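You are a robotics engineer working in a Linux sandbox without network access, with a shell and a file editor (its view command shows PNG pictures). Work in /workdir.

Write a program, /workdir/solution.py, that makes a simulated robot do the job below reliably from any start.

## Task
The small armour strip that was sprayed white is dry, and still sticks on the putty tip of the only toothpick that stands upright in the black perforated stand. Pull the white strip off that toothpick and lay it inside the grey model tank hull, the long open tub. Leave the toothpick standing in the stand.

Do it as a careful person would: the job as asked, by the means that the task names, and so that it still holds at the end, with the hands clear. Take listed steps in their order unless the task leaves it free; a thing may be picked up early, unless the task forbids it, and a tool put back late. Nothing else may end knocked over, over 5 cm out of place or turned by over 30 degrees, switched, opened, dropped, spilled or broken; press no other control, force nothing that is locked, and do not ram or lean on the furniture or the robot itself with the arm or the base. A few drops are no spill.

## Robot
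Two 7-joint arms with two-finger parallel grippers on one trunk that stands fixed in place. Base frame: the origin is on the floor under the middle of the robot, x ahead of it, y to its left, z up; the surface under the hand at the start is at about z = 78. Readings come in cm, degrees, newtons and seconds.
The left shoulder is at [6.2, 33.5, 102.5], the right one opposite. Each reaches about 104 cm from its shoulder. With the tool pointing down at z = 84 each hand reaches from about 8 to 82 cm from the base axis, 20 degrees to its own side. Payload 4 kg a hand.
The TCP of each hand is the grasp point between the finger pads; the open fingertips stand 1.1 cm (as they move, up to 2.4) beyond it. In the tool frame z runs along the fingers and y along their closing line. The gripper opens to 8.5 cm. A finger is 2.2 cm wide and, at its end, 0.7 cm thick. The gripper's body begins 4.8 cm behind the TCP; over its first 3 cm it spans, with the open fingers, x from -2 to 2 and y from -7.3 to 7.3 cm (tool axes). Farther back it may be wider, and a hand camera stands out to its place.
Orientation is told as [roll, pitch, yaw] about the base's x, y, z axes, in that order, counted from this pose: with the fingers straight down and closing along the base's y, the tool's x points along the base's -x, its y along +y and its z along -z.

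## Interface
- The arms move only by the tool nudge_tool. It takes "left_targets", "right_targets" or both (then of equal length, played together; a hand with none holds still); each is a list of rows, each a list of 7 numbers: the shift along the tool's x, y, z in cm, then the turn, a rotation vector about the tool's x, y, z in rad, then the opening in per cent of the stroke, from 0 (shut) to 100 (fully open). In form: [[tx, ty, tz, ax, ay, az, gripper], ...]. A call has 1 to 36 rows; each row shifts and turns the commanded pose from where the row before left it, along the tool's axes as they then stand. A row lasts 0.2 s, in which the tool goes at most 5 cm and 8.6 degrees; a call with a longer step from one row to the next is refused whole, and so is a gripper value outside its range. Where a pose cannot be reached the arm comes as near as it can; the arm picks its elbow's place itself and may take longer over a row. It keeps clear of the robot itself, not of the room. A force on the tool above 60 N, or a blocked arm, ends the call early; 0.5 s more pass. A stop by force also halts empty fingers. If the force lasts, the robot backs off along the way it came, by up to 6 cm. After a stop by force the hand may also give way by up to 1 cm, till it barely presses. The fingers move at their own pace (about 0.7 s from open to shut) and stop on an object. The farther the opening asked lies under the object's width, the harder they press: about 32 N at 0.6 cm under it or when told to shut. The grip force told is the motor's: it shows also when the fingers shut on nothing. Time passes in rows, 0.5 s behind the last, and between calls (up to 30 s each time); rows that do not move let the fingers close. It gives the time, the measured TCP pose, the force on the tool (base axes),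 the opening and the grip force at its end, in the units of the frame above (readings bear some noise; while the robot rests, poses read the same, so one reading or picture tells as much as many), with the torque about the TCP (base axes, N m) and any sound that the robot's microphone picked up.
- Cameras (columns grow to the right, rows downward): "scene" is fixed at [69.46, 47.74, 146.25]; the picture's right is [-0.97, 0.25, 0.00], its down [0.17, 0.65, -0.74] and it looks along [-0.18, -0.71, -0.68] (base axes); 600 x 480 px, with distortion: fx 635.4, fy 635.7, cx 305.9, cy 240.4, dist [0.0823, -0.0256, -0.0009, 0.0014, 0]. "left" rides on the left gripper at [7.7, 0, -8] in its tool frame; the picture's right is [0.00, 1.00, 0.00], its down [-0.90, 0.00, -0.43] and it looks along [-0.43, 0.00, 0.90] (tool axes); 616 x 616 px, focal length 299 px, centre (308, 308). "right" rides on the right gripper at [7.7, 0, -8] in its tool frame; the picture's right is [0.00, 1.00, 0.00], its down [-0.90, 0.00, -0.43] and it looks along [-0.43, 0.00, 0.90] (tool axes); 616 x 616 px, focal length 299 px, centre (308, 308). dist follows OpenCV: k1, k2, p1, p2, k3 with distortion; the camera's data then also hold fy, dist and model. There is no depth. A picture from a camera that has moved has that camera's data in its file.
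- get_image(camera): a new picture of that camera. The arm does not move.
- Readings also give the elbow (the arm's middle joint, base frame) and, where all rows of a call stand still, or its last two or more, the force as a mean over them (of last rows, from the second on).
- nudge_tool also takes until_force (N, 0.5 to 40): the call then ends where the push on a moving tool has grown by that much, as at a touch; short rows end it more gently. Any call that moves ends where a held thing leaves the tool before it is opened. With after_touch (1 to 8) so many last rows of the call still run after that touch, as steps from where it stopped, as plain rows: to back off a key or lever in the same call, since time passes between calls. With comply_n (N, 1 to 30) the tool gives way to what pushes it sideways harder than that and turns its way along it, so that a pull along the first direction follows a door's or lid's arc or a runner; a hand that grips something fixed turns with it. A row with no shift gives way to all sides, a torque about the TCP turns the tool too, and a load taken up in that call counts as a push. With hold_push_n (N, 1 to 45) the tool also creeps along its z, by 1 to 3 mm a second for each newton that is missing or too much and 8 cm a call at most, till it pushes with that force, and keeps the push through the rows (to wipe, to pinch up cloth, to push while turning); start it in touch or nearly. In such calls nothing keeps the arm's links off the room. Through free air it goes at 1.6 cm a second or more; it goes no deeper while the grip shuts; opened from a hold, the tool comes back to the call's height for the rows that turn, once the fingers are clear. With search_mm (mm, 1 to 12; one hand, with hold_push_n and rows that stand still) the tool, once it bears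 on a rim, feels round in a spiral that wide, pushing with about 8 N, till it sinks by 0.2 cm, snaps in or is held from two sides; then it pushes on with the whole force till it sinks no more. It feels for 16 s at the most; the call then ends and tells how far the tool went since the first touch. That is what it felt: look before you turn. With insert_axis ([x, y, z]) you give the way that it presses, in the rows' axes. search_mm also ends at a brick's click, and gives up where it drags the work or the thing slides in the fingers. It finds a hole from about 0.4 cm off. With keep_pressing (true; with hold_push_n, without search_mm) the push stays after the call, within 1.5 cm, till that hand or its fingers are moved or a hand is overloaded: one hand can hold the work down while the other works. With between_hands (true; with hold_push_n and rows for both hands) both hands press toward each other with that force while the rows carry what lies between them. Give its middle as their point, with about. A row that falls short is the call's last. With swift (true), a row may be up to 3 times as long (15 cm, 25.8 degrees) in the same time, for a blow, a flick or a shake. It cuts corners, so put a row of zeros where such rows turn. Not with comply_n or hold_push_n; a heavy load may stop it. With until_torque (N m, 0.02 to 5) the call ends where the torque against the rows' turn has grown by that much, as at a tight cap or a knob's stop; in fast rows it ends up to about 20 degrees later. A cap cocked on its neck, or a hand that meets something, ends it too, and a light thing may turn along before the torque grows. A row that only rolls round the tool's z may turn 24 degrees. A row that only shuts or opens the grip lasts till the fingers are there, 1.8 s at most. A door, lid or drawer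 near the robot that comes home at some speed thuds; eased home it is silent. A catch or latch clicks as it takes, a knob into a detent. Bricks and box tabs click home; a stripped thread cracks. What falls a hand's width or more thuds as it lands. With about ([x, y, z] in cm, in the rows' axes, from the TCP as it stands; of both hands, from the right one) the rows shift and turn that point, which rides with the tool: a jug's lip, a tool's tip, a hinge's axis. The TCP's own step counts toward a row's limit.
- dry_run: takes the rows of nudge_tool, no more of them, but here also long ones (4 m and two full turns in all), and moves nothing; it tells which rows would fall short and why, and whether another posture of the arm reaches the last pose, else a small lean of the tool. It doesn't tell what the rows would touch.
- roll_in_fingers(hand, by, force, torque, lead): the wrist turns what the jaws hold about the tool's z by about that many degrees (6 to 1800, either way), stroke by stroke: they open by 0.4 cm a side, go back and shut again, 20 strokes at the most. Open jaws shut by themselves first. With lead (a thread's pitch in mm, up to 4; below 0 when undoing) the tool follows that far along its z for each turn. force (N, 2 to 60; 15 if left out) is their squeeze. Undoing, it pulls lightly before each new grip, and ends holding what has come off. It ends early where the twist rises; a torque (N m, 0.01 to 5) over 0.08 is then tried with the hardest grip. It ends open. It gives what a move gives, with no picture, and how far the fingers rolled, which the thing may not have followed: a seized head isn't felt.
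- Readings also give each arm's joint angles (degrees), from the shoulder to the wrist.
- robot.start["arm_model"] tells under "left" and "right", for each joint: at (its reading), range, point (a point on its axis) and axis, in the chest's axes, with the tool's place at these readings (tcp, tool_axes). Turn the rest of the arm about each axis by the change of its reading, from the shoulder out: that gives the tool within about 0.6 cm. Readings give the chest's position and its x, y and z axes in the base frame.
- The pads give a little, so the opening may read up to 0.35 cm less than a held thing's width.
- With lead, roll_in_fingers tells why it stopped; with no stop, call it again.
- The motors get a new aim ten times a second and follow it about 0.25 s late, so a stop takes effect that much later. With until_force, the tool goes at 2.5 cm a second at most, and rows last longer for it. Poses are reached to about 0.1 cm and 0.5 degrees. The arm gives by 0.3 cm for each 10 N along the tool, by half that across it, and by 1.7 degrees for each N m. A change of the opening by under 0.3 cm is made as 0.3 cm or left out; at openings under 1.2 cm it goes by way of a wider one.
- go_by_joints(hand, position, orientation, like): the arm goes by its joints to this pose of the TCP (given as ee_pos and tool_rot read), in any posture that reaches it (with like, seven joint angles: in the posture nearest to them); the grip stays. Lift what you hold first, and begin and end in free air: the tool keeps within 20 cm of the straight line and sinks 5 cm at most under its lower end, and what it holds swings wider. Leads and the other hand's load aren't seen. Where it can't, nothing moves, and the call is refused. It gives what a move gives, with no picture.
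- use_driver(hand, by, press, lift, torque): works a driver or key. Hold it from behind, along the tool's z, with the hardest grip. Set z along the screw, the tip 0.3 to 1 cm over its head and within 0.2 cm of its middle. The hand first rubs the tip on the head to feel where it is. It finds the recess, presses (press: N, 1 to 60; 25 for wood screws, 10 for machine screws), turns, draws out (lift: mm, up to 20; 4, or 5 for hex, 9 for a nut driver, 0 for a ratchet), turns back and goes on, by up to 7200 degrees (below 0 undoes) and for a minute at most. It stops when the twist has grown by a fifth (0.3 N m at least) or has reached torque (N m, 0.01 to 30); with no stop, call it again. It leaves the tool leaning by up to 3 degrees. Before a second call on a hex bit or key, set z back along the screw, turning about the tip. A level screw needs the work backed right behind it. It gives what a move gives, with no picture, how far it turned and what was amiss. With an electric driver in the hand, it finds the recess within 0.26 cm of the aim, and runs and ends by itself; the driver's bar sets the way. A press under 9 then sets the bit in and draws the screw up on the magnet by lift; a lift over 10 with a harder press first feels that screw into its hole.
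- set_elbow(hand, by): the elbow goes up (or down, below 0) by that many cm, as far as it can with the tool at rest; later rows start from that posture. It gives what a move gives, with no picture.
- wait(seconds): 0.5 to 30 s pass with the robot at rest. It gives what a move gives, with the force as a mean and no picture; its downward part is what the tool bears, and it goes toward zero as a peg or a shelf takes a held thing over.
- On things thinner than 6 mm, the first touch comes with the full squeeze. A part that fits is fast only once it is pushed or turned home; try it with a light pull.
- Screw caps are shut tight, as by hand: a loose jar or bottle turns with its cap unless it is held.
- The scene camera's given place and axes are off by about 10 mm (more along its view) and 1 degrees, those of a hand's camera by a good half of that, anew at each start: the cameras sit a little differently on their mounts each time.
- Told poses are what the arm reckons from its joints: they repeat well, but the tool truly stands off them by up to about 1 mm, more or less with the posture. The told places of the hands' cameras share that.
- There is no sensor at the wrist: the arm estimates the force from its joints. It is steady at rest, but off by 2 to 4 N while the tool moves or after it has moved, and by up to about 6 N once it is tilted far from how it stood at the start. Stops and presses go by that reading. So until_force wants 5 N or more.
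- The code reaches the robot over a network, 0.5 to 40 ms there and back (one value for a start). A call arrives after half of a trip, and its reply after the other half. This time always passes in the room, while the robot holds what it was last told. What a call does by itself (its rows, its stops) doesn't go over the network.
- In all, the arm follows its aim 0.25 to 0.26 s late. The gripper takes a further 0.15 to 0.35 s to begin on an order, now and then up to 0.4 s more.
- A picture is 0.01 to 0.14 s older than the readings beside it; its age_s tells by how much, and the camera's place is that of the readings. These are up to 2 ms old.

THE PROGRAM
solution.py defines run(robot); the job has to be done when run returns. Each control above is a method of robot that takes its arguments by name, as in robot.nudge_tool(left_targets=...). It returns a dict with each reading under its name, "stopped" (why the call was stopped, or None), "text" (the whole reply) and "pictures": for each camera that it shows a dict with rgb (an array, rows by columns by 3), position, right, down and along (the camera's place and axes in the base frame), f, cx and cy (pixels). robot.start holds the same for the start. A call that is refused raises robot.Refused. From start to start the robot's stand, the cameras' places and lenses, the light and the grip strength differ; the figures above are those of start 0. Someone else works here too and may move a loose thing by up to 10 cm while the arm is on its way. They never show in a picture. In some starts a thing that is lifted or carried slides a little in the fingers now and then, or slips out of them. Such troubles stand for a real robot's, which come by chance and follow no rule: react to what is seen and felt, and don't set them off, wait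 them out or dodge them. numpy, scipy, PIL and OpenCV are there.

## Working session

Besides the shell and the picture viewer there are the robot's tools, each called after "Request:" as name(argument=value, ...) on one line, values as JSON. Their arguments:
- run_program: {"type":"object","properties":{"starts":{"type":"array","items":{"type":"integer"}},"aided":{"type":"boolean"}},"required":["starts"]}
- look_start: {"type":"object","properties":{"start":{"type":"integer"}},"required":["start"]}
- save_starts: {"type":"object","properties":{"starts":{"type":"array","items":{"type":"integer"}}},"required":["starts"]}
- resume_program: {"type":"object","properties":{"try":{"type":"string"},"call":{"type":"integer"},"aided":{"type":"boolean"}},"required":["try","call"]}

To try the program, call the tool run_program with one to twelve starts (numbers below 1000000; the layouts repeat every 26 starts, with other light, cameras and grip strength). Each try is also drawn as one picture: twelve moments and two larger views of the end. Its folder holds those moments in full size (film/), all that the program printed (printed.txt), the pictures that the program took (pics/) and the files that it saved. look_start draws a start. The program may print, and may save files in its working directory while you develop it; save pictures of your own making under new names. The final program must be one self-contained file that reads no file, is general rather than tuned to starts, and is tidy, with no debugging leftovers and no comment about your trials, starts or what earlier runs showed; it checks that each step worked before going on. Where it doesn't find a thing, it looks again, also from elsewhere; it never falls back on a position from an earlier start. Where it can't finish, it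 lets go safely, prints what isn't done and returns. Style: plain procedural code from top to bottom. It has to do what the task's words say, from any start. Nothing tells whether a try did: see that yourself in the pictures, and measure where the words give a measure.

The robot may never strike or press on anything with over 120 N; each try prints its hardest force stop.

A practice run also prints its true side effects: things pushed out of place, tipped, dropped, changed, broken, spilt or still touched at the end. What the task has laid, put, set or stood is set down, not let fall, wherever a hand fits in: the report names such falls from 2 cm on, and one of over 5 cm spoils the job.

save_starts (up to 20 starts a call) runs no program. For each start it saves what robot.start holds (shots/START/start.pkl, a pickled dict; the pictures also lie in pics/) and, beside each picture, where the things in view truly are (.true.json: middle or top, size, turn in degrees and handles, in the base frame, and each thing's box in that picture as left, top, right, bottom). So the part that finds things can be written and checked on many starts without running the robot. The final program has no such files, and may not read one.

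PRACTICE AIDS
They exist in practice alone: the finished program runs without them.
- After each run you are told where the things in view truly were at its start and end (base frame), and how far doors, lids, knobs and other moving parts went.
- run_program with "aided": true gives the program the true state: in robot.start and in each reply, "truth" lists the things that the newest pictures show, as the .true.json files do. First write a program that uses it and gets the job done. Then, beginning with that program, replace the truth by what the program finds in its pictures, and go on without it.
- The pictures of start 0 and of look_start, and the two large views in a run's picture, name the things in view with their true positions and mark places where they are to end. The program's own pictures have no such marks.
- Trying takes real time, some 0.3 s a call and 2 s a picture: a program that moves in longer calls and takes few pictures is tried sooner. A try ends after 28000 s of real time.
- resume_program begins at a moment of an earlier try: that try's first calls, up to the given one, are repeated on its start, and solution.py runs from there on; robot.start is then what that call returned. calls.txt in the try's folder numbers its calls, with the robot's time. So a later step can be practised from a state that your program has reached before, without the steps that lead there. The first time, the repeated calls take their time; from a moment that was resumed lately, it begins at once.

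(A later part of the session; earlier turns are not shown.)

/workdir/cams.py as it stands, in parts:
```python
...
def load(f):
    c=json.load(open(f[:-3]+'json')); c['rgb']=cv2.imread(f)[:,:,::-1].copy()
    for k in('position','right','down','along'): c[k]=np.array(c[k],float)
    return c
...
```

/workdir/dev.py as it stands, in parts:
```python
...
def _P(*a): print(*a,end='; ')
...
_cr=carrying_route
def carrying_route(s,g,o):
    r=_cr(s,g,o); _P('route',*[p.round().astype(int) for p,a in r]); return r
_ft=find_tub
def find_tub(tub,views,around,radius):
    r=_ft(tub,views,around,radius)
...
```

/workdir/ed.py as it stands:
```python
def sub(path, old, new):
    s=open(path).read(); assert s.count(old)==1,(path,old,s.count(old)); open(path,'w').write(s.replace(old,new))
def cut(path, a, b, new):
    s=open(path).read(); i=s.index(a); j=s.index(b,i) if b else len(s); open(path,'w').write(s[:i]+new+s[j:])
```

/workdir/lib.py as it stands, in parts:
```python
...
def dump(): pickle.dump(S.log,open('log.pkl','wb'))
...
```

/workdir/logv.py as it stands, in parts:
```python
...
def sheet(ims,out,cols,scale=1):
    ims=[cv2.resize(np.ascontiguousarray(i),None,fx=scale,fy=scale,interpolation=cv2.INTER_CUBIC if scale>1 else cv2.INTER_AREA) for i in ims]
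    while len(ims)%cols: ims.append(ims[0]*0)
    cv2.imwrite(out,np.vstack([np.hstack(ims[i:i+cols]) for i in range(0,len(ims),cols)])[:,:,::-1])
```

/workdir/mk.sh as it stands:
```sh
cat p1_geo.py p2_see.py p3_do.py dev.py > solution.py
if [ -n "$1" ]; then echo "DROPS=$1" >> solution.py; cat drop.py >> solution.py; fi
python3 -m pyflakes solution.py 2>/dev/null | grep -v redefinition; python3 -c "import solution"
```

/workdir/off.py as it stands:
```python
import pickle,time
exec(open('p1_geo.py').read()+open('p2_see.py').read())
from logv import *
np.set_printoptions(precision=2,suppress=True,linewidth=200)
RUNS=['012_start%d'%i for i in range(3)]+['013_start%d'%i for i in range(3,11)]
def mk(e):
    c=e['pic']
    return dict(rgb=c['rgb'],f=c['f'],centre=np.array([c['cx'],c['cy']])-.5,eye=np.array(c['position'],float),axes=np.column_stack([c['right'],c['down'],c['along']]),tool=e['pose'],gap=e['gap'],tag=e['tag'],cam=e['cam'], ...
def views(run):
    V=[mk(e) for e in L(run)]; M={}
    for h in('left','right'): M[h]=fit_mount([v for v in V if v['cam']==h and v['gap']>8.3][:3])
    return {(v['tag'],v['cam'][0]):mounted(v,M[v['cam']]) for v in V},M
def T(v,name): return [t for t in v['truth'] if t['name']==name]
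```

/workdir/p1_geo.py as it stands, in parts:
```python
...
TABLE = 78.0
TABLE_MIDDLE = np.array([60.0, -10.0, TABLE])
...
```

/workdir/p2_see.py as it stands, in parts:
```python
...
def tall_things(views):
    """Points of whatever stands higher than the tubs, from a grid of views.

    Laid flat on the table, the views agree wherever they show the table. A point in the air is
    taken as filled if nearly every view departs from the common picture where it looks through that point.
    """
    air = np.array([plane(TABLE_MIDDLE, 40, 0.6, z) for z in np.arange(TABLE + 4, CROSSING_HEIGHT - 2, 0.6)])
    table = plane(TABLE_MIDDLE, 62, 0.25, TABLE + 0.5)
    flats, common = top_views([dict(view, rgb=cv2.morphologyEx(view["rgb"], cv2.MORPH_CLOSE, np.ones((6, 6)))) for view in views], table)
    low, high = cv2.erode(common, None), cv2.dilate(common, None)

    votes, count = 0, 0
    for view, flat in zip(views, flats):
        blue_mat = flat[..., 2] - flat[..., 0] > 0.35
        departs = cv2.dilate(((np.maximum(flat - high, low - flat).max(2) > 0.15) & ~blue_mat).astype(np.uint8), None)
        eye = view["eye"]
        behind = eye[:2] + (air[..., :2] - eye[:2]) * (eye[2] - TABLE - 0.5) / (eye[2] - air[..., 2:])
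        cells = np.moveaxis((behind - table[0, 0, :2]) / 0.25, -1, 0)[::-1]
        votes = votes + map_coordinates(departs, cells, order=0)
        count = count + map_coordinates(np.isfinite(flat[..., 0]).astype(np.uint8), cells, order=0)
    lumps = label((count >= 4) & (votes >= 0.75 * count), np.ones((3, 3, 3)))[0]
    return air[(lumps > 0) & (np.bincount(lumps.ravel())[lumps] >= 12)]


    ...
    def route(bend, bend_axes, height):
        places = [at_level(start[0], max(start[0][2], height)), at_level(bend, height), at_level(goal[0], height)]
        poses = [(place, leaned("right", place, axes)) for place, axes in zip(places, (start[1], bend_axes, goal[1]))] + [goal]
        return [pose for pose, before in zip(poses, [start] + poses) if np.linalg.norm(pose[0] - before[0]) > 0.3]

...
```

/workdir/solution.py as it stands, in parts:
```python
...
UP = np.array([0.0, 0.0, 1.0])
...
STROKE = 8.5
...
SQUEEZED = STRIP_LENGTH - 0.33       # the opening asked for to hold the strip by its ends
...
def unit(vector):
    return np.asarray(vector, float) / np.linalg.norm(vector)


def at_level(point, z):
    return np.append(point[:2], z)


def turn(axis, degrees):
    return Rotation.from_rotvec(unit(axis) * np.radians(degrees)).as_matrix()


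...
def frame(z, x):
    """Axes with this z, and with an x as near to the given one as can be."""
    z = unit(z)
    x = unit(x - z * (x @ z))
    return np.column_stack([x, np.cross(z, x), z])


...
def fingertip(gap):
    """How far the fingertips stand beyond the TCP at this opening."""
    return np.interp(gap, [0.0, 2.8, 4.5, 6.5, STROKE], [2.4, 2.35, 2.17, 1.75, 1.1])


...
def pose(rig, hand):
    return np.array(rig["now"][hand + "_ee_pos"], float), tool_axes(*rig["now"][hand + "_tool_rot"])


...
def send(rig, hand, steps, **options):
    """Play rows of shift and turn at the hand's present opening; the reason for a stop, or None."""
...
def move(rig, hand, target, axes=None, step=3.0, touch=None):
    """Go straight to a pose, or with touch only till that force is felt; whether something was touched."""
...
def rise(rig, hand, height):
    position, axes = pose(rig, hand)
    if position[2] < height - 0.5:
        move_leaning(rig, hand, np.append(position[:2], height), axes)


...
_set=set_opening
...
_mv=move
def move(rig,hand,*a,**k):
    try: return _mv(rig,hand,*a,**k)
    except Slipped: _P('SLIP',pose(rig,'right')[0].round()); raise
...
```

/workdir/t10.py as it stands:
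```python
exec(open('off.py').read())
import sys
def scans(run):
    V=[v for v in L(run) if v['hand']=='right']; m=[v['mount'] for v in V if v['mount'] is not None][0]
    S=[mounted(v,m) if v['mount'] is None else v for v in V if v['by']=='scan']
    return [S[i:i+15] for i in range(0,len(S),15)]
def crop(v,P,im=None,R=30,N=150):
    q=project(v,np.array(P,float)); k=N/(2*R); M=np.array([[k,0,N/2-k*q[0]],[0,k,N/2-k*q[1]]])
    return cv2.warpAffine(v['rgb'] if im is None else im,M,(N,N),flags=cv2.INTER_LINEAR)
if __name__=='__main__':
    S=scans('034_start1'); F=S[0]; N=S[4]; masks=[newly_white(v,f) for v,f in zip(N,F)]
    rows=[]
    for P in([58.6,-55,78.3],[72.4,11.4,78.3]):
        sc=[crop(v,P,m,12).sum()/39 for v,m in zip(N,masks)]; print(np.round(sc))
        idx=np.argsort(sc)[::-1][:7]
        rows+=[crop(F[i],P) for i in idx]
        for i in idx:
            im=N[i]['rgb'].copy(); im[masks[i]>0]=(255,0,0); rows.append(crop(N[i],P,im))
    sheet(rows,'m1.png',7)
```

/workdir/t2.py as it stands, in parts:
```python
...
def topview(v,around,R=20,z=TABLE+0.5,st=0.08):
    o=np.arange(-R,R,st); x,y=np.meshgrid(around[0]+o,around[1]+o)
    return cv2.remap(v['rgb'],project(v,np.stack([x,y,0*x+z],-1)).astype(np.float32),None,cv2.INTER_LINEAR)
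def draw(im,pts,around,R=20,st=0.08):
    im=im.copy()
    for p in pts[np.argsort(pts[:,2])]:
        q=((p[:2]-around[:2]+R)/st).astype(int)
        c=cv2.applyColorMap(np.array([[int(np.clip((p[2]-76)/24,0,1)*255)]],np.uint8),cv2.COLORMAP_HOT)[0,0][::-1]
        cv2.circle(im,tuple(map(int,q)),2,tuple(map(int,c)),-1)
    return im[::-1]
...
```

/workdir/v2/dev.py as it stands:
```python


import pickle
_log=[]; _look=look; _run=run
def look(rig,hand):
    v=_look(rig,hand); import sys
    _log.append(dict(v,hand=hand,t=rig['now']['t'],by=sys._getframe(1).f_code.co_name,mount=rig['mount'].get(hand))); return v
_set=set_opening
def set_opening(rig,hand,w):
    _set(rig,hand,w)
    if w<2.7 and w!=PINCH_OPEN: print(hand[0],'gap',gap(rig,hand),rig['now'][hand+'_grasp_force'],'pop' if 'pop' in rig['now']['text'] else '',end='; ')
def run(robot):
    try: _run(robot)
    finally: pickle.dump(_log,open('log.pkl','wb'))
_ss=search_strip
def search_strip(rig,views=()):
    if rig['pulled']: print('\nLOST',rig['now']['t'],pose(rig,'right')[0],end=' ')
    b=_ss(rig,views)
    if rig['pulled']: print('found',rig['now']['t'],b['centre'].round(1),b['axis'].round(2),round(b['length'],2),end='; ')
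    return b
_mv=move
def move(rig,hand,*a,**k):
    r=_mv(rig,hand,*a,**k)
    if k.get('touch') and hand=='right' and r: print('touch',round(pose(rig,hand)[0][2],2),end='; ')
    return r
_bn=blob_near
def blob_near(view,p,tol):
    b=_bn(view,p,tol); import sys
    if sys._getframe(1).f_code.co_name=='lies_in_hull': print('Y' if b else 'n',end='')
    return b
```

View /workdir/m1.png

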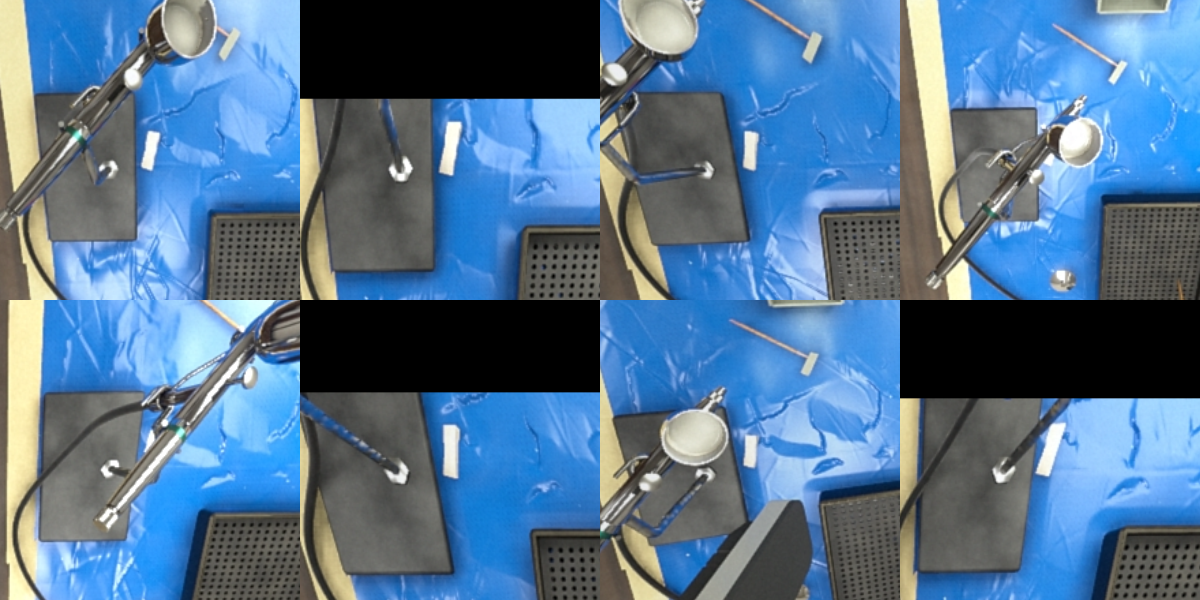

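```bash
cd /workdir; cat exp_grip.py; cat runs/045_start25/calls.txt | sed -n '66,80p' | cut -c1-200
```

```text
def truth(rig):
    for cam in('right','scene'):
        T=[t for t in rig['robot'].get_image(camera=cam)['truth'] if 'strip' in t['name']]
        if T: return np.array(T[0]['centre'],float),turn(UP,T[0]['yaw'])[:,0]
HOME=np.array([58.5,10,78.1])
def put(rig):
    a=frame(-UP,np.array([1.,0,0])); move(rig,'right',HOME+5*UP,a); move(rig,'right',HOME+2*UP,a,step=0.4,touch=6)
    move(rig,'right',pose(rig,'right')[0]+0.1*UP); _set(rig,'right',3.9); move(rig,'right',HOME+8*UP,a)
def trial(rig,lean,shift,press,tilt=0,home=False,op=3.9):
    c,ax=truth(rig); side=np.cross(ax,UP); side*=np.sign(side[0]); fl=at_level(c,78.1)
    axes=frame(-UP,side)@Rotation.from_euler('XY',(tilt,lean),degrees=True).as_matrix()
    s=-shift*np.sign(axes[2,0]); e=s*axes[2,0]+1.1*abs(axes[2,0])+1.75*abs(axes[2,1])
    p=fl+e*UP-axes@(s,0,fingertip(op)); rig['opening']['right']=op
    _mv(rig,'right',p-3*axes[:,2],axes); _mv(rig,'right',p-0.5*axes[:,2],axes); _mv(rig,'right',p+1.2*axes[:,2],axes,step=0.3,touch=6)
    d=pose(rig,'right')[0]-p
    if press: _mv(rig,'right',pose(rig,'right')[0]-press*UP)
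    _set(rig,'right',SQUEEZED); g,f=gap(rig,'right'),rig['now']['right_grasp_force']; q=pose(rig,'right')[0]; ok=False
    try:
        _mv(rig,'right',q+2*UP); ok=holds_strip(rig); g2=gap(rig,'right')
        if ok and (home or np.linalg.norm(fl-HOME)>1.2 or abs(ax[0])>0.4): put(rig)
        else: _mv(rig,'right',q+0.1*UP); _set(rig,'right',op); _mv(rig,'right',p-5*axes[:,2])
    except Slipped: g2='SLIP'; _set(rig,'right',op); _mv(rig,'right',p-5*axes[:,2])
    if not home: print(f"{lean}/{shift}/{press}/{tilt} {'A' if c[2]<78.35 else 'L'} dz{d[2]:.2f} {g} {f:.0f} {g2 if ok or g2=='SLIP' else 'MISS'}",end='; ')
    return ok
def carry(rig,obstacles):
    rise(rig,'right',102); move(rig,'right',at_level(HOME,102),frame(-UP,np.array([1.,0,0]))); put(rig)
    for press in(0,0.15):
      for lean in(0,12,20,28):
        print()
        for shift in((0,0) if lean==0 else (0.4,0.7,0.9,0.4,0.7)):
            c,ax=truth(rig)
            if np.linalg.norm(c-HOME)>3.5: print('lost',c); raise Unfinished('x')
            if np.linalg.norm(c-HOME)>1.3 or abs(ax[0])>0.4: trial(rig,0,0,0,home=True)
            trial(rig,lean,shift,press)
    raise Unfinished('end')
66 83.1 s nudge_tool
67 84.8 s nudge_tool
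68 86.7 s nudge_tool
69 89.4 s nudge_tool
70 92.5 s nudge_tool
71 92.5 s get_image
72 96.5 s nudge_tool
73 104.6 s nudge_tool
74 106.1 s nudge_tool
75 107.6 s nudge_tool
76 109.3 s nudge_tool
77 110.8 s nudge_tool
78 112.7 s nudge_tool
79 115.5 s nudge_tool
80 115.5 s get_image
```

```bash
cd /workdir; cat > exp_drag.py <<'EOF'
def truth(rig):
    for cam in('right','scene','left'):
        T=[t for t in rig['robot'].get_image(camera=cam)['truth'] if 'strip' in t['name']]
        if T: return np.array(T[0]['centre'],float),T[0]['yaw']
HOME=np.array([66,0,78.1])
def trial(rig,lean,yaw,twist,hold,r):
    c,th=truth(rig); c0=c.copy(); c=c+[*r.normal(size=2)*0.12,0]
    out=turn(UP,yaw)[:,0]
    axes=frame(-UP,out)@Rotation.from_euler('Y',lean,degrees=True).as_matrix()
    if axes[2,0]<0: axes=frame(-UP,out)@Rotation.from_euler('Y',-lean,degrees=True).as_matrix()
    tip=np.array([-1.1 if lean>5 else 0,0,fingertip(0)])
    p=at_level(c,78.5)-axes@tip; rig['opening']['right']=0
    _mv(rig,'right',p+6*UP,axes); _mv(rig,'right',p+1*UP,axes); _mv(rig,'right',p-1.2*UP,axes,step=0.3,touch=6)
    q=pose(rig,'right')[0]; f0=rig['now']['right_contact_force'][2]
    goal=HOME+2*turn(UP,r.uniform(0,360))[:,0]; d=at_level(goal-c,0); d=unit(d)*4
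    A=turn(UP,twist)@axes; end=q+axes@tip+d-A@tip
    if hold:
        n=12; rot=Rotation.from_matrix(axes.T@A).as_rotvec(); sh=axes.T@(end-q)
        send(rig,'right',[[*Rotation.from_rotvec(-rot*k/n).apply(sh/n),*rot/n] for k in range(n)]+[np.zeros(6)],hold_push_n=hold)
    else: _mv(rig,'right',end,A,step=0.35)
    f1=rig['now']['right_contact_force'][2]
    _mv(rig,'right',pose(rig,'right')[0]+1*UP,step=0.5); _mv(rig,'right',pose(rig,'right')[0]+6*UP)
    c1,th1=truth(rig); m=(c1-c0)[:2]; u=unit(d)[:2]
    print(f"L{lean} {'A' if c0[2]<78.35 else 'L'} rel{(th-yaw)%180:.0f} dir{(np.degrees(np.arctan2(u[1],u[0]))-yaw)%360:.0f} dz{q[2]-p[2]:.1f} f{f0:.0f}/{f1:.0f} -> {m@u:.1f},{m@[-u[1],u[0]]:.1f} tw{twist}:{(th1-th+90)%180-90:.0f}",end='\n')
    return c1
def run(robot):
    rig={"robot":robot,"now":robot.start,"opening":{"left":STROKE,"right":SQUEEZED},"mount":{},"state":''}; _R['rig']=rig
    r=np.random.default_rng(1)
    a=frame(-UP,np.array([1.,0,0])); rise(rig,'right',92); move(rig,'right',HOME+14*UP,a); move(rig,'right',HOME+5*UP,a); move(rig,'right',HOME+2*UP,a,step=0.4,touch=6)
    move(rig,'right',pose(rig,'right')[0]+0.1*UP); _set(rig,'right',3.9); move(rig,'right',HOME+8*UP,a)
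    for lean,yaw,twist,hold in TRIALS:
        c=trial(rig,lean,yaw,twist,hold,r)
        if np.linalg.norm(c-HOME)>5.5: print('lost',c); break
EOF
bash mk.sh; (echo "TRIALS=[(l,y,t,0) for l,y,t in [(0,0,0),(0,30,0),(0,-20,0),(0,0,30),(0,40,-30),(25,60,0),(25,80,0),(25,90,0),(25,70,20),(45,90,0),(45,100,0),(45,90,0),(45,100,0)]]"; cat exp_drag.py) >> solution.py; sed -n '70,74p' runs/045_start21/calls.txt
```

```text
70 93.2 s nudge_tool
71 93.2 s get_image
72 97.2 s nudge_tool
73 105.6 s nudge_tool
74 107.3 s nudge_tool
```

Request:
resume_program(try="045_start21", call=72, aided=true)

```text
start 21: the program crashed; ended at 120 s after 14 calls; force stops 0; side effects: none; picture: runs/046_start21/film.png
truly, at the start (base frame, cm): toothpick with putty middle [69.5, -16.9, 81.3], turned -10.0 degrees; airbrush trigger middle [55.5, 0.4, 92.0], turned to -0.0 degrees (shut 0.0, open 22.0); airbrush middle [54.1, -0.5, 90.8], turned -134.0 degrees; airbrush needle stop middle [49.5, -5.5, 93.9], turned to 0.0 degrees (shut 0.0, open 270.0); model stowage box middle [51.0, 25.0, 79.0], turned -80.0 degrees; airbrush holder middle [52.7, -3.6, 85.2], turned -90.0 degrees; toothpick with putty middle [59.9, 6.1, 78.3], turned 59.0 degrees; small bent armour plate middle [62.4, 4.1, 78.5], turned 59.0 degrees; model tank hull middle [63.0, 17.4, 79.6], turned -90.0 degrees; mixing cup middle [59.0, 28.5, 80.0], turned -90.0 degrees; long side armour plate middle [50.3, 31.9, 78.2], turned -84.0 degrees; braided air hose middle [52.3, -28.0, 79.9]; paint jar cap middle [67.0, 29.5, 82.6], turned -98.0 degrees; mixing cup middle [58.0, 34.5, 80.0], turned -90.0 degrees; airbrush cup lid middle [58.0, -17.5, 78.5], turned -90.0 degrees; paint jar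 middle [67.0, 29.5, 80.5], turned -98.0 degrees
truly, at the end (base frame, cm): toothpick with putty middle [69.5, -16.8, 81.3], turned -12.0 degrees; painted armour strip middle [65.9, 0.0, 78.2], turned -89.0 degrees; small bent armour plate middle [62.4, 4.1, 78.5], turned 59.0 degrees; toothpick with putty middle [59.9, 6.1, 78.3], turned 59.0 degrees; airbrush middle [54.1, -0.5, 90.8], turned -134.0 degrees; turntable platter middle [84.2, -0.5, 79.9], turned to 0.0 degrees (shut 0.0, open 360.0); painting turntable middle [84.2, -0.5, 78.7], turned -90.0 degrees; model tank hull middle [63.0, 17.4, 79.6], turned -90.0 degrees; perforated parts stand middle [67.0, -14.3, 79.2], turned -90.0 degrees; airbrush holder middle [52.7, -3.6, 85.2], turned -90.0 degrees; airbrush needle stop middle [49.5, -5.5, 93.9], turned to 0.0 degrees (shut 0.0, open 270.0); toothpick middle [83.7, 17.6, 78.6], turned -4.0 degrees; toothpick middle [84.2, 17.5, 78.6], turned -4.0 degrees; toothpick middle [84.7, 17.5, 78.6], turned -4.0 degrees; toothpick tray middle [85.0, 17.5, 78.6], turned -94.0 degrees; toothpick middle [85.2, 17.5, 78.6], turned -4.0 degrees
truly, parts that move: airbrush trigger turns from 0 (shut) to 22 (open) degrees: -0 at the start, -0 to -0 on the way, -0 at the end; airbrush needle stop turns from 0 (shut) to 270 (open) degrees: 0 at the start, 0 to 0 on the way, 0 at the end; pressure knob turns from 0 (shut) to 300 (open) degrees: 150 at the start, 150 to 150 on the way, 150 at the end; shaker cup slides from 0 (shut) to 4 (open) mm: -0 at the start, -0 to -0 on the way, -0 at the end; turntable platter turns from 0 (shut) to 360 (open) degrees: 0 at the start, 0 to 0 on the way, 0 at the end; extractor switch turns from -12 (shut) to 12 (open) degrees: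 -12 at the start, -12 to -12 on the way, -12 at the end
Traceback (most recent call last):
  File "solution.py", line 1327, in run
    c=trial(rig,lean,yaw,twist,hold,r)
  File "solution.py", line 1317, in trial
    _mv(rig,'right',pose(rig,'right')[0]+1*UP,step=0.5); _mv(rig,'right',pose(rig,'right')[0]+6*UP)
                                                         ~~~^^^^^^^^^^^^^^^^^^^^^^^^^^^^^^^^^^^^^^^
  File "solution.py", line 783, in move
    raise OutOfReach(f"the {hand} hand can't reach {np.round(target, 1)}")
<run_path>.OutOfReach: the right hand can't reach [68.6  2.9 87.8]
```

```bash
cd /workdir; sed -i 's/HOME=np.array(\[66,0,78.1\])/HOME=np.array([66,-2,78.1])/; s/p+6\*UP/p+2.5*UP/; s/\[0\]+6\*UP/[0]+1.5*UP/; s/HOME+2\*turn/HOME+1*turn/; s/unit(d)\*4/unit(d)*3.5/; s/HOME+14\*UP/HOME+10*UP/; s/HOME+8\*UP/HOME+6*UP/' exp_drag.py
bash mk.sh; (echo "TRIALS=[(l,y,t,0) for l,y,t in [(0,0,0),(0,30,0),(0,-20,0),(0,0,30),(0,40,-30),(25,60,0),(25,80,0),(25,90,0),(25,70,20),(45,90,0),(45,100,0),(45,90,0),(45,100,0)]]"; cat exp_drag.py) >> solution.py
```

```text
(no output)
```

Request:
resume_program(try="045_start21", call=72, aided=true)

```text
start 21: the program ran to its end; ended at 232 s after 111 calls; force stops 0; side effects: none; picture: runs/047_start21/film.png
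truly, at the start (base frame, cm): toothpick with putty middle [69.5, -16.9, 81.3], turned -10.0 degrees; airbrush trigger middle [55.5, 0.4, 92.0], turned to -0.0 degrees (shut 0.0, open 22.0); airbrush middle [54.1, -0.5, 90.8], turned -134.0 degrees; airbrush needle stop middle [49.5, -5.5, 93.9], turned to 0.0 degrees (shut 0.0, open 270.0); model stowage box middle [51.0, 25.0, 79.0], turned -80.0 degrees; airbrush holder middle [52.7, -3.6, 85.2], turned -90.0 degrees; toothpick with putty middle [59.9, 6.1, 78.3], turned 59.0 degrees; small bent armour plate middle [62.4, 4.1, 78.5], turned 59.0 degrees; model tank hull middle [63.0, 17.4, 79.6], turned -90.0 degrees; mixing cup middle [59.0, 28.5, 80.0], turned -90.0 degrees; long side armour plate middle [50.3, 31.9, 78.2], turned -84.0 degrees; braided air hose middle [52.3, -28.0, 79.9]; paint jar cap middle [67.0, 29.5, 82.6], turned -98.0 degrees; mixing cup middle [58.0, 34.5, 80.0], turned -90.0 degrees; airbrush cup lid middle [58.0, -17.5, 78.5], turned -90.0 degrees; paint jar middle [67.0, 29.5, 80.5], turned -98.0 degrees
truly, at the end (base frame, cm): toothpick with putty middle [69.5, -16.8, 81.3], turned -12.0 degrees; painted armour strip middle [66.2, -2.2, 78.2], turned -76.0 degrees; small bent armour plate middle [62.4, 4.1, 78.5], turned 59.0 degrees; toothpick with putty middle [59.9, 6.1, 78.3], turned 59.0 degrees; airbrush middle [53.7, -0.2, 90.8], turned -131.0 degrees; airbrush trigger middle [55.1, 0.7, 91.9], turned to -0.0 degrees (shut 0.0, open 22.0); airbrush holder middle [52.4, -3.4, 85.2], turned -88.0 degrees; perforated parts stand middle [67.0, -14.3, 79.2], turned -90.0 degrees; airbrush cup lid middle [58.0, -17.5, 78.5], turned -90.0 degrees; model tank hull middle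 [63.0, 17.4, 79.6], turned -90.0 degrees; turntable platter middle [84.2, -0.5, 79.9], turned to 0.0 degrees (shut 0.0, open 360.0); painting turntable middle [84.2, -0.5, 78.7], turned -90.0 degrees; spray-out pot middle [68.0, -28.0, 82.3], turned -90.0 degrees; toothpick middle [83.7, 17.6, 78.6], turned -4.0 degrees; braided air hose middle [52.3, -28.0, 79.9]; toothpick middle [84.2, 17.5, 78.6], turned -4.0 degrees
truly, parts that move: airbrush trigger turns from 0 (shut) to 22 (open) degrees: -0 at the start, -0 to -0 on the way, -0 at the end; airbrush needle stop turns from 0 (shut) to 270 (open) degrees: 0 at the start, 0 to 0 on the way, 0 at the end; turntable platter turns from 0 (shut) to 360 (open) degrees: 0 at the start, 0 to 0 on the way, 0 at the end; extractor switch turns from -12 (shut) to 12 (open) degrees: -12 at the start, -12 to -12 on the way, -12 at the end
L0 A rel90 dir42 dz-0.0 f-1/-1 -> 0.1,-0.1 tw0:0
L0 A rel60 dir121 dz-0.0 f-0/-2 -> 0.2,0.0 tw0:0
L0 A rel110 dir239 dz-0.0 f-2/-0 -> 0.1,0.0 tw0:1
L0 A rel91 dir202 dz-0.0 f-1/-2 -> 0.0,0.0 tw30:1
L0 A rel52 dir41 dz-0.0 f-1/-4 -> 0.1,0.0 tw-30:0
L25 A rel32 dir77 dz-0.1 f-0/0 -> 0.2,0.1 tw0:0
L25 A rel12 dir221 dz-0.1 f0/-3 -> 0.8,0.3 tw0:13
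L25 A rel15 dir271 dz-0.1 f-0/-1 -> 0.1,-0.0 tw0:-1
L25 A rel34 dir92 dz-0.1 f-1/-1 -> 0.1,0.0 tw20:0
L45 A rel14 dir275 dz-0.1 f-0/-0 -> 0.3,-0.0 tw0:0
L45 A rel4 dir111 dz-0.0 f1/-0 -> 0.1,-0.1 tw0:0
L45 A rel14 dir234 dz-0.0 f1/-2 -> 0.2,0.1 tw0:0
L45 A rel4 dir58 dz-0.1 f2/0 -> 0.3,0.0 tw0:0
```

```bash
cd /workdir; python3 - <<'EOF'
from ed import *
sub('exp_drag.py',"    if hold:\n","    if hold<0:\n        _mv(rig,'right',q+hold*UP); f0=rig['now']['right_contact_force'][2]; _mv(rig,'right',end+hold*UP,A,step=0.35)\n    elif hold:\n")
EOF
bash mk.sh; (echo "TRIALS=[(l,y,t,h) for h in (-0.25,7) for l,y,t in [(0,0,0),(0,30,0),(0,0,30),(0,40,-30),(25,60,0),(25,80,0),(25,70,20),(45,90,0),(45,80,0)]]"; cat exp_drag.py) >> solution.py
```

```text
(no output)
```

Request:
resume_program(try="045_start21", call=72, aided=true)

```text
start 21: the program crashed; ended at 214 s after 94 calls; force stops 0; side effects: none; picture: runs/048_start21/film.png
truly, at the start (base frame, cm): toothpick with putty middle [69.5, -16.9, 81.3], turned -10.0 degrees; airbrush trigger middle [55.5, 0.4, 92.0], turned to -0.0 degrees (shut 0.0, open 22.0); airbrush middle [54.1, -0.5, 90.8], turned -134.0 degrees; airbrush needle stop middle [49.5, -5.5, 93.9], turned to 0.0 degrees (shut 0.0, open 270.0); model stowage box middle [51.0, 25.0, 79.0], turned -80.0 degrees; airbrush holder middle [52.7, -3.6, 85.2], turned -90.0 degrees; toothpick with putty middle [59.9, 6.1, 78.3], turned 59.0 degrees; small bent armour plate middle [62.4, 4.1, 78.5], turned 59.0 degrees; model tank hull middle [63.0, 17.4, 79.6], turned -90.0 degrees; mixing cup middle [59.0, 28.5, 80.0], turned -90.0 degrees; long side armour plate middle [50.3, 31.9, 78.2], turned -84.0 degrees; braided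 air hose middle [52.3, -28.0, 79.9]; paint jar cap middle [67.0, 29.5, 82.6], turned -98.0 degrees; mixing cup middle [58.0, 34.5, 80.0], turned -90.0 degrees; airbrush cup lid middle [58.0, -17.5, 78.5], turned -90.0 degrees; paint jar middle [67.0, 29.5, 80.5], turned -98.0 degrees
truly, at the end (base frame, cm): toothpick with putty middle [69.5, -16.8, 81.3], turned -12.0 degrees; painted armour strip middle [66.7, -1.7, 78.2], turned -40.0 degrees; perforated parts stand middle [67.0, -14.3, 79.2], turned -90.0 degrees; small bent armour plate middle [62.4, 4.1, 78.5], turned 59.0 degrees; toothpick with putty middle [59.9, 6.1, 78.3], turned 59.0 degrees; airbrush holder middle [52.7, -3.6, 85.2], turned -90.0 degrees; turntable platter middle [84.2, -0.5, 79.9], turned to 0.0 degrees (shut 0.0, open 360.0); painting turntable middle [84.2, -0.5, 78.7], turned -90.0 degrees; airbrush cup lid middle [58.0, -17.5, 78.5], turned -90.0 degrees; airbrush middle [54.1, -0.5, 90.8], turned -134.0 degrees; airbrush trigger middle [55.5, 0.4, 92.0], turned to -0.0 degrees (shut 0.0, open 22.0); spray-out pot middle [68.0, -28.0, 82.3], turned -90.0 degrees; model tank hull middle [63.0, 17.4, 79.6], turned -90.0 degrees; cement brush middle [85.4, -24.0, 78.5], turned 93.0 degrees; cleaner bottle middle [80.0, -28.5, 83.7], turned -82.0 degrees; toothpick middle [83.7, 17.6, 78.6], turned -4.0 degrees
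truly, parts that move: airbrush trigger turns from 0 (shut) to 22 (open) degrees: -0 at the start, -0 to -0 on the way, -0 at the end; airbrush needle stop turns from 0 (shut) to 270 (open) degrees: 0 at the start, 0 to 0 on the way, 0 at the end; turntable platter turns from 0 (shut) to 360 (open) degrees: 0 at the start, 0 to 0 on the way, 0 at the end; extractor switch turns from -12 (shut) to 12 (open) degrees: -12 at the start, -12 to -12 on the way, -12 at the end
L0 A rel90 dir42 dz-0.1 f2/-1 -> 0.5,-0.5 tw0:33
L0 A rel93 dir134 dz-0.0 f5/0 -> 0.5,-0.1 tw0:-1
L0 A rel122 dir213 dz-0.0 f3/2 -> 0.2,-0.1 tw30:3
L0 A rel85 dir169 dz-0.0 f2/1 -> 0.2,0.1 tw-30:-5
L25 A rel60 dir26 dz-0.2 f2/4 -> 1.0,-0.5 tw0:12
L25 L rel52 dir120 dz0.5 f3/-2 -> 0.2,0.0 tw0:0
L25 A rel62 dir200 dz-0.1 f1/1 -> 0.2,-0.1 tw20:2
L45 A rel44 dir226 dz-0.2 f3/3 -> 0.5,0.3 tw0:1
L45 A rel55 dir127 dz-0.4 f4/6 -> 0.0,0.0 tw0:0
Traceback (most recent call last):
  File "solution.py", line 1329, in run
    c=trial(rig,lean,yaw,twist,hold,r)
  File "solution.py", line 1319, in trial
    _mv(rig,'right',pose(rig,'right')[0]+1*UP,step=0.5); _mv(rig,'right',pose(rig,'right')[0]+1.5*UP)
    ~~~^^^^^^^^^^^^^^^^^^^^^^^^^^^^^^^^^^^^^^^^^^^^^^^^
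  File "solution.py", line 783, in move
    raise OutOfReach(f"the {hand} hand can't reach {np.round(target, 1)}")
<run_path>.OutOfReach: the right hand can't reach [68.1 -3.9 81.5]
```

```bash
cd /workdir; python3 - <<'EOF'
from ed import *
sub('dev.py',"    r=_cr(s,g,o); _P(","    r=_cr(s,g,o)\n    if len(r)>2: _R['rig']['dev_lost']=1; pickle.dump((s,g,o),open('route.pkl','wb'))\n    _P(")
EOF
bash mk.sh
```

```text
(no output)
```

Request:
run_program(starts=[23])

```text
start 23: the program ran to its end; ended at 131 s after 86 calls; force stops 0; side effects: none; picture: runs/049_start23/film.png
truly, at the start (base frame, cm): toothpick with putty middle [69.5, -16.9, 81.3], turned -10.0 degrees; airbrush needle stop middle [49.5, -5.5, 93.9], turned to 0.0 degrees (shut 0.0, open 270.0); airbrush trigger middle [55.5, 0.4, 92.0], turned to -0.0 degrees (shut 0.0, open 22.0); airbrush middle [54.1, -0.5, 90.8], turned -134.0 degrees; braided air hose middle [52.3, -28.0, 79.9]; airbrush cup lid middle [58.0, -17.5, 78.5], turned -90.0 degrees; painted armour strip middle [68.4, -16.6, 84.3], turned -10.0 degrees; spray-out pot middle [68.0, -28.0, 82.3], turned -90.0 degrees; airbrush holder middle [52.7, -3.6, 85.2], turned -90.0 degrees; perforated parts stand middle [67.0, -14.4, 79.2], turned -90.0 degrees; model stowage box middle [51.0, 25.0, 79.0], turned -80.0 degrees; cleaner bottle cap middle [80.0, -28.5, 88.9], turned -82.0 degrees; toothpick with putty middle [59.9, 6.1, 78.3], turned 59.0 degrees; plastic test spoon middle [68.3, -39.9, 78.4], turned 2.0 degrees; model tank hull middle [63.0, 17.4, 79.6], turned -90.0 degrees; mixing cup middle [59.0, 28.5, 80.0], turned -90.0 degrees
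truly, at the end (base frame, cm): toothpick with putty middle [69.4, -16.9, 81.3], turned -10.0 degrees; painted armour strip middle [62.7, 15.4, 78.5], turned -89.0 degrees; model tank hull middle [63.0, 17.4, 79.6], turned -90.0 degrees; airbrush trigger middle [55.5, 0.4, 92.0], turned to -0.0 degrees (shut 0.0, open 22.0); airbrush middle [54.1, -0.5, 90.8], turned -134.0 degrees; toothpick with putty middle [59.9, 6.1, 78.3], turned 59.0 degrees; small bent armour plate middle [62.4, 4.1, 78.5], turned 59.0 degrees; paint jar cap middle [67.0, 29.5, 82.6], turned -98.0 degrees; mixing cup middle [59.0, 28.5, 80.0], turned -90.0 degrees; paint jar middle [67.0, 29.5, 80.5], turned -98.0 degrees; model stowage box middle [51.0, 25.0, 79.0], turned -80.0 degrees; paint jar cap middle [68.2, 35.3, 82.6], turned -86.0 degrees; mixing cup middle [58.0, 34.5, 80.0], turned -90.0 degrees; paint jar middle [68.2, 35.3, 80.5], turned -86.0 degrees; long side armour plate middle [50.3, 31.9, 78.2], turned -84.0 degrees; airbrush holder middle [52.7, -3.6, 85.2], turned -90.0 degrees
truly, parts that move: airbrush needle stop turns from 0 (shut) to 270 (open) degrees: 0 at the start, 0 to 0 on the way, 0 at the end; airbrush trigger turns from 0 (shut) to 22 (open) degrees: -0 at the start, -0 to -0 on the way, -0 at the end; pressure knob turns from 0 (shut) to 300 (open) degrees: 150 at the start, 150 to 150 on the way, 150 at the end; compressor switch turns from -12 (shut) to 12 (open) degrees: 12 at the start, 12 to 12 on the way, 12 at the end; shaker cup slides from 0 (shut) to 4 (open) mm: -0 at the start, -0 to -0 on the way, -0 at the end; turntable platter turns from 0 (shut) to 360 (open) degrees: 0 at the start, 0 to 0 on the way, 0 at the end; extractor switch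 turns from -12 (shut) to 12 (open) degrees: -12 at the start, -12 to -12 on the way, -12 at the end
r 2.76 18.1; l 0.2 17.5; route [ 67 -17  95] [62 -7 95] [63 16 95] [63 16 85]; YYThe strip lies in the hull.
```

```bash
cd /workdir; cat > t25.py <<'EOF'
exec(open('t12.py').read().split("if __name__=='__main__':\n  ims")[0])
run='049_start23'; S=scans(run)[0]; s,g,O=pickle.load(open(f'runs/{run}/route.pkl','rb'))
bg=np.median([topview(v,TABLE_MIDDLE,42,st=0.12) for v in S[5:12]],0).astype(np.uint8)
im=draw(bg,O[:,:3],TABLE_MIDDLE,42,0.12)
sheet([im[:,150:],bg[::-1][:,150:]],'m1.png',2)
print(len(O))
EOF
python3 t25.py
```

```text
7087
```

View /workdir/m1.png

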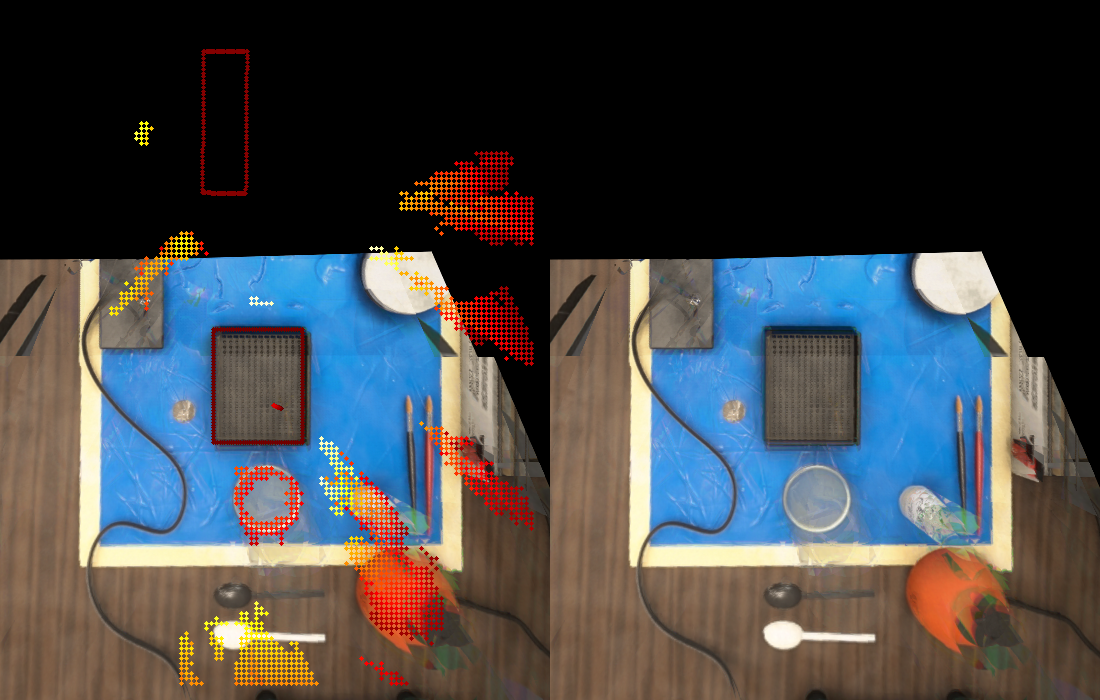

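```bash
cd /workdir; cat > t26.py <<'EOF'
exec(open('t10.py').read().split("if __name__")[0])
import glob
for run in sys.argv[1:]:
    S=scans(run)[0]; P=tall_things(S)
    idx=np.round((P-P.min(0))/0.6).astype(int); G=np.zeros(idx.max(0)+1,bool); G[tuple(idx.T)]=1
    lab,n=label(G,np.ones((3,3,3))); l=lab[tuple(idx.T)]
    print(run,end=' ')
    for k in range(1,n+1):
        Q=P[l==k]; c=Q.mean(0)
        if 48<c[0]<84 and -24<c[1]<30: print(f"({c[0]:.0f},{c[1]:.0f}) n{len(Q)} z{Q[:,2].min():.0f}-{Q[:,2].max():.0f}",end='; ')
    print()
EOF
python3 t26.py 049_start23 045_start25 045_start29 044_start9 044_start5 044_start7 043_start3 043_start4 042_start6 034_start1 036_start2 037_start0
```

```text
049_start23 (56,0) n474 z84-95; (53,16) n25 z93-96; (56,3) n17 z84-87; (61,22) n54 z82-88; (65,23) n59 z82-87; (67,-4) n15 z98-99; (69,-17) n79 z82-86; (82,1) n21 z95-99; 
045_start25 (55,0) n402 z86-95; (61,20) n74 z82-89; (65,23) n23 z82-83; (69,-17) n71 z82-86; (77,-20) n20 z96-98; 
045_start29 (61,-5) n558 z85-95; (63,23) n32 z82-87; (65,23) n20 z82-84; (70,10) n19 z82-83; (70,18) n16 z82-84; (74,-22) n112 z82-87; 
044_start9 (60,-5) n597 z86-97; (63,22) n20 z82-88; (64,-1) n13 z98-99; (70,10) n24 z82-83; (74,-22) n93 z82-87; 
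044_start5 (55,0) n419 z86-95; (57,-5) n14 z98-99; (62,22) n83 z82-88; (65,23) n33 z82-83; (69,-17) n71 z82-86; 
044_start7 (61,0) n483 z85-95; (56,23) n15 z82-85; (66,22) n54 z82-89; (67,18) n14 z88-90; (69,21) n72 z82-86; (71,-20) n18 z96-99; (74,-16) n102 z82-87; 
043_start3 (60,-5) n490 z86-96; (63,23) n71 z82-90; (66,19) n14 z84-86; (69,14) n12 z91-93; (69,19) n21 z82-86; (72,-24) n14 z97-99; (72,-19) n13 z96-99; (74,-22) n83 z82-87; 
043_start4 (61,1) n463 z85-95; (56,23) n18 z82-89; (67,22) n93 z82-87; (66,17) n16 z90-92; (74,-17) n76 z82-86; (78,-22) n14 z97-99; 
042_start6 (61,-5) n602 z86-96; (64,22) n92 z82-90; (64,-1) n28 z97-99; (70,18) n29 z82-83; (70,9) n18 z82-83; (74,-22) n92 z82-86; (83,-24) n18 z90-94; 
034_start1 (60,0) n513 z85-95; (66,23) n50 z82-89; (70,23) n32 z82-86; (74,-17) n71 z82-86; 
036_start2 (55,0) n464 z86-95; (61,22) n49 z82-88; (65,21) n73 z82-86; (69,-16) n85 z82-87; 
037_start0 (60,-4) n579 z85-96; (63,23) n83 z82-89; (67,-18) n14 z95-98; (71,25) n47 z82-86; (74,-22) n85 z82-86; 
```

```bash
cd /workdir; python3 - <<'EOF'
from ed import *
sub('p2_see.py','''    return air[(lumps > 0) & (np.bincount(lumps.ravel())[lumps] >= 12)]''','''    weights = np.where(air[..., 2] < TABLE + 9, 5, 1)  # small lumps are chance, all the more where they float high
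    return air[(lumps > 0) & (np.bincount(lumps.ravel(), weights.ravel())[lumps] >= 60)]''')
EOF
bash mk.sh; python3 t26.py 049_start23 043_start3
```

```text
049_start23 (56,0) n474 z84-95; (56,3) n17 z84-87; (61,22) n54 z82-88; (65,23) n59 z82-87; (69,-17) n79 z82-86; 
043_start3 (60,-5) n490 z86-96; (63,23) n71 z82-90; (66,19) n14 z84-86; (69,19) n21 z82-86; (74,-22) n83 z82-87; 
```

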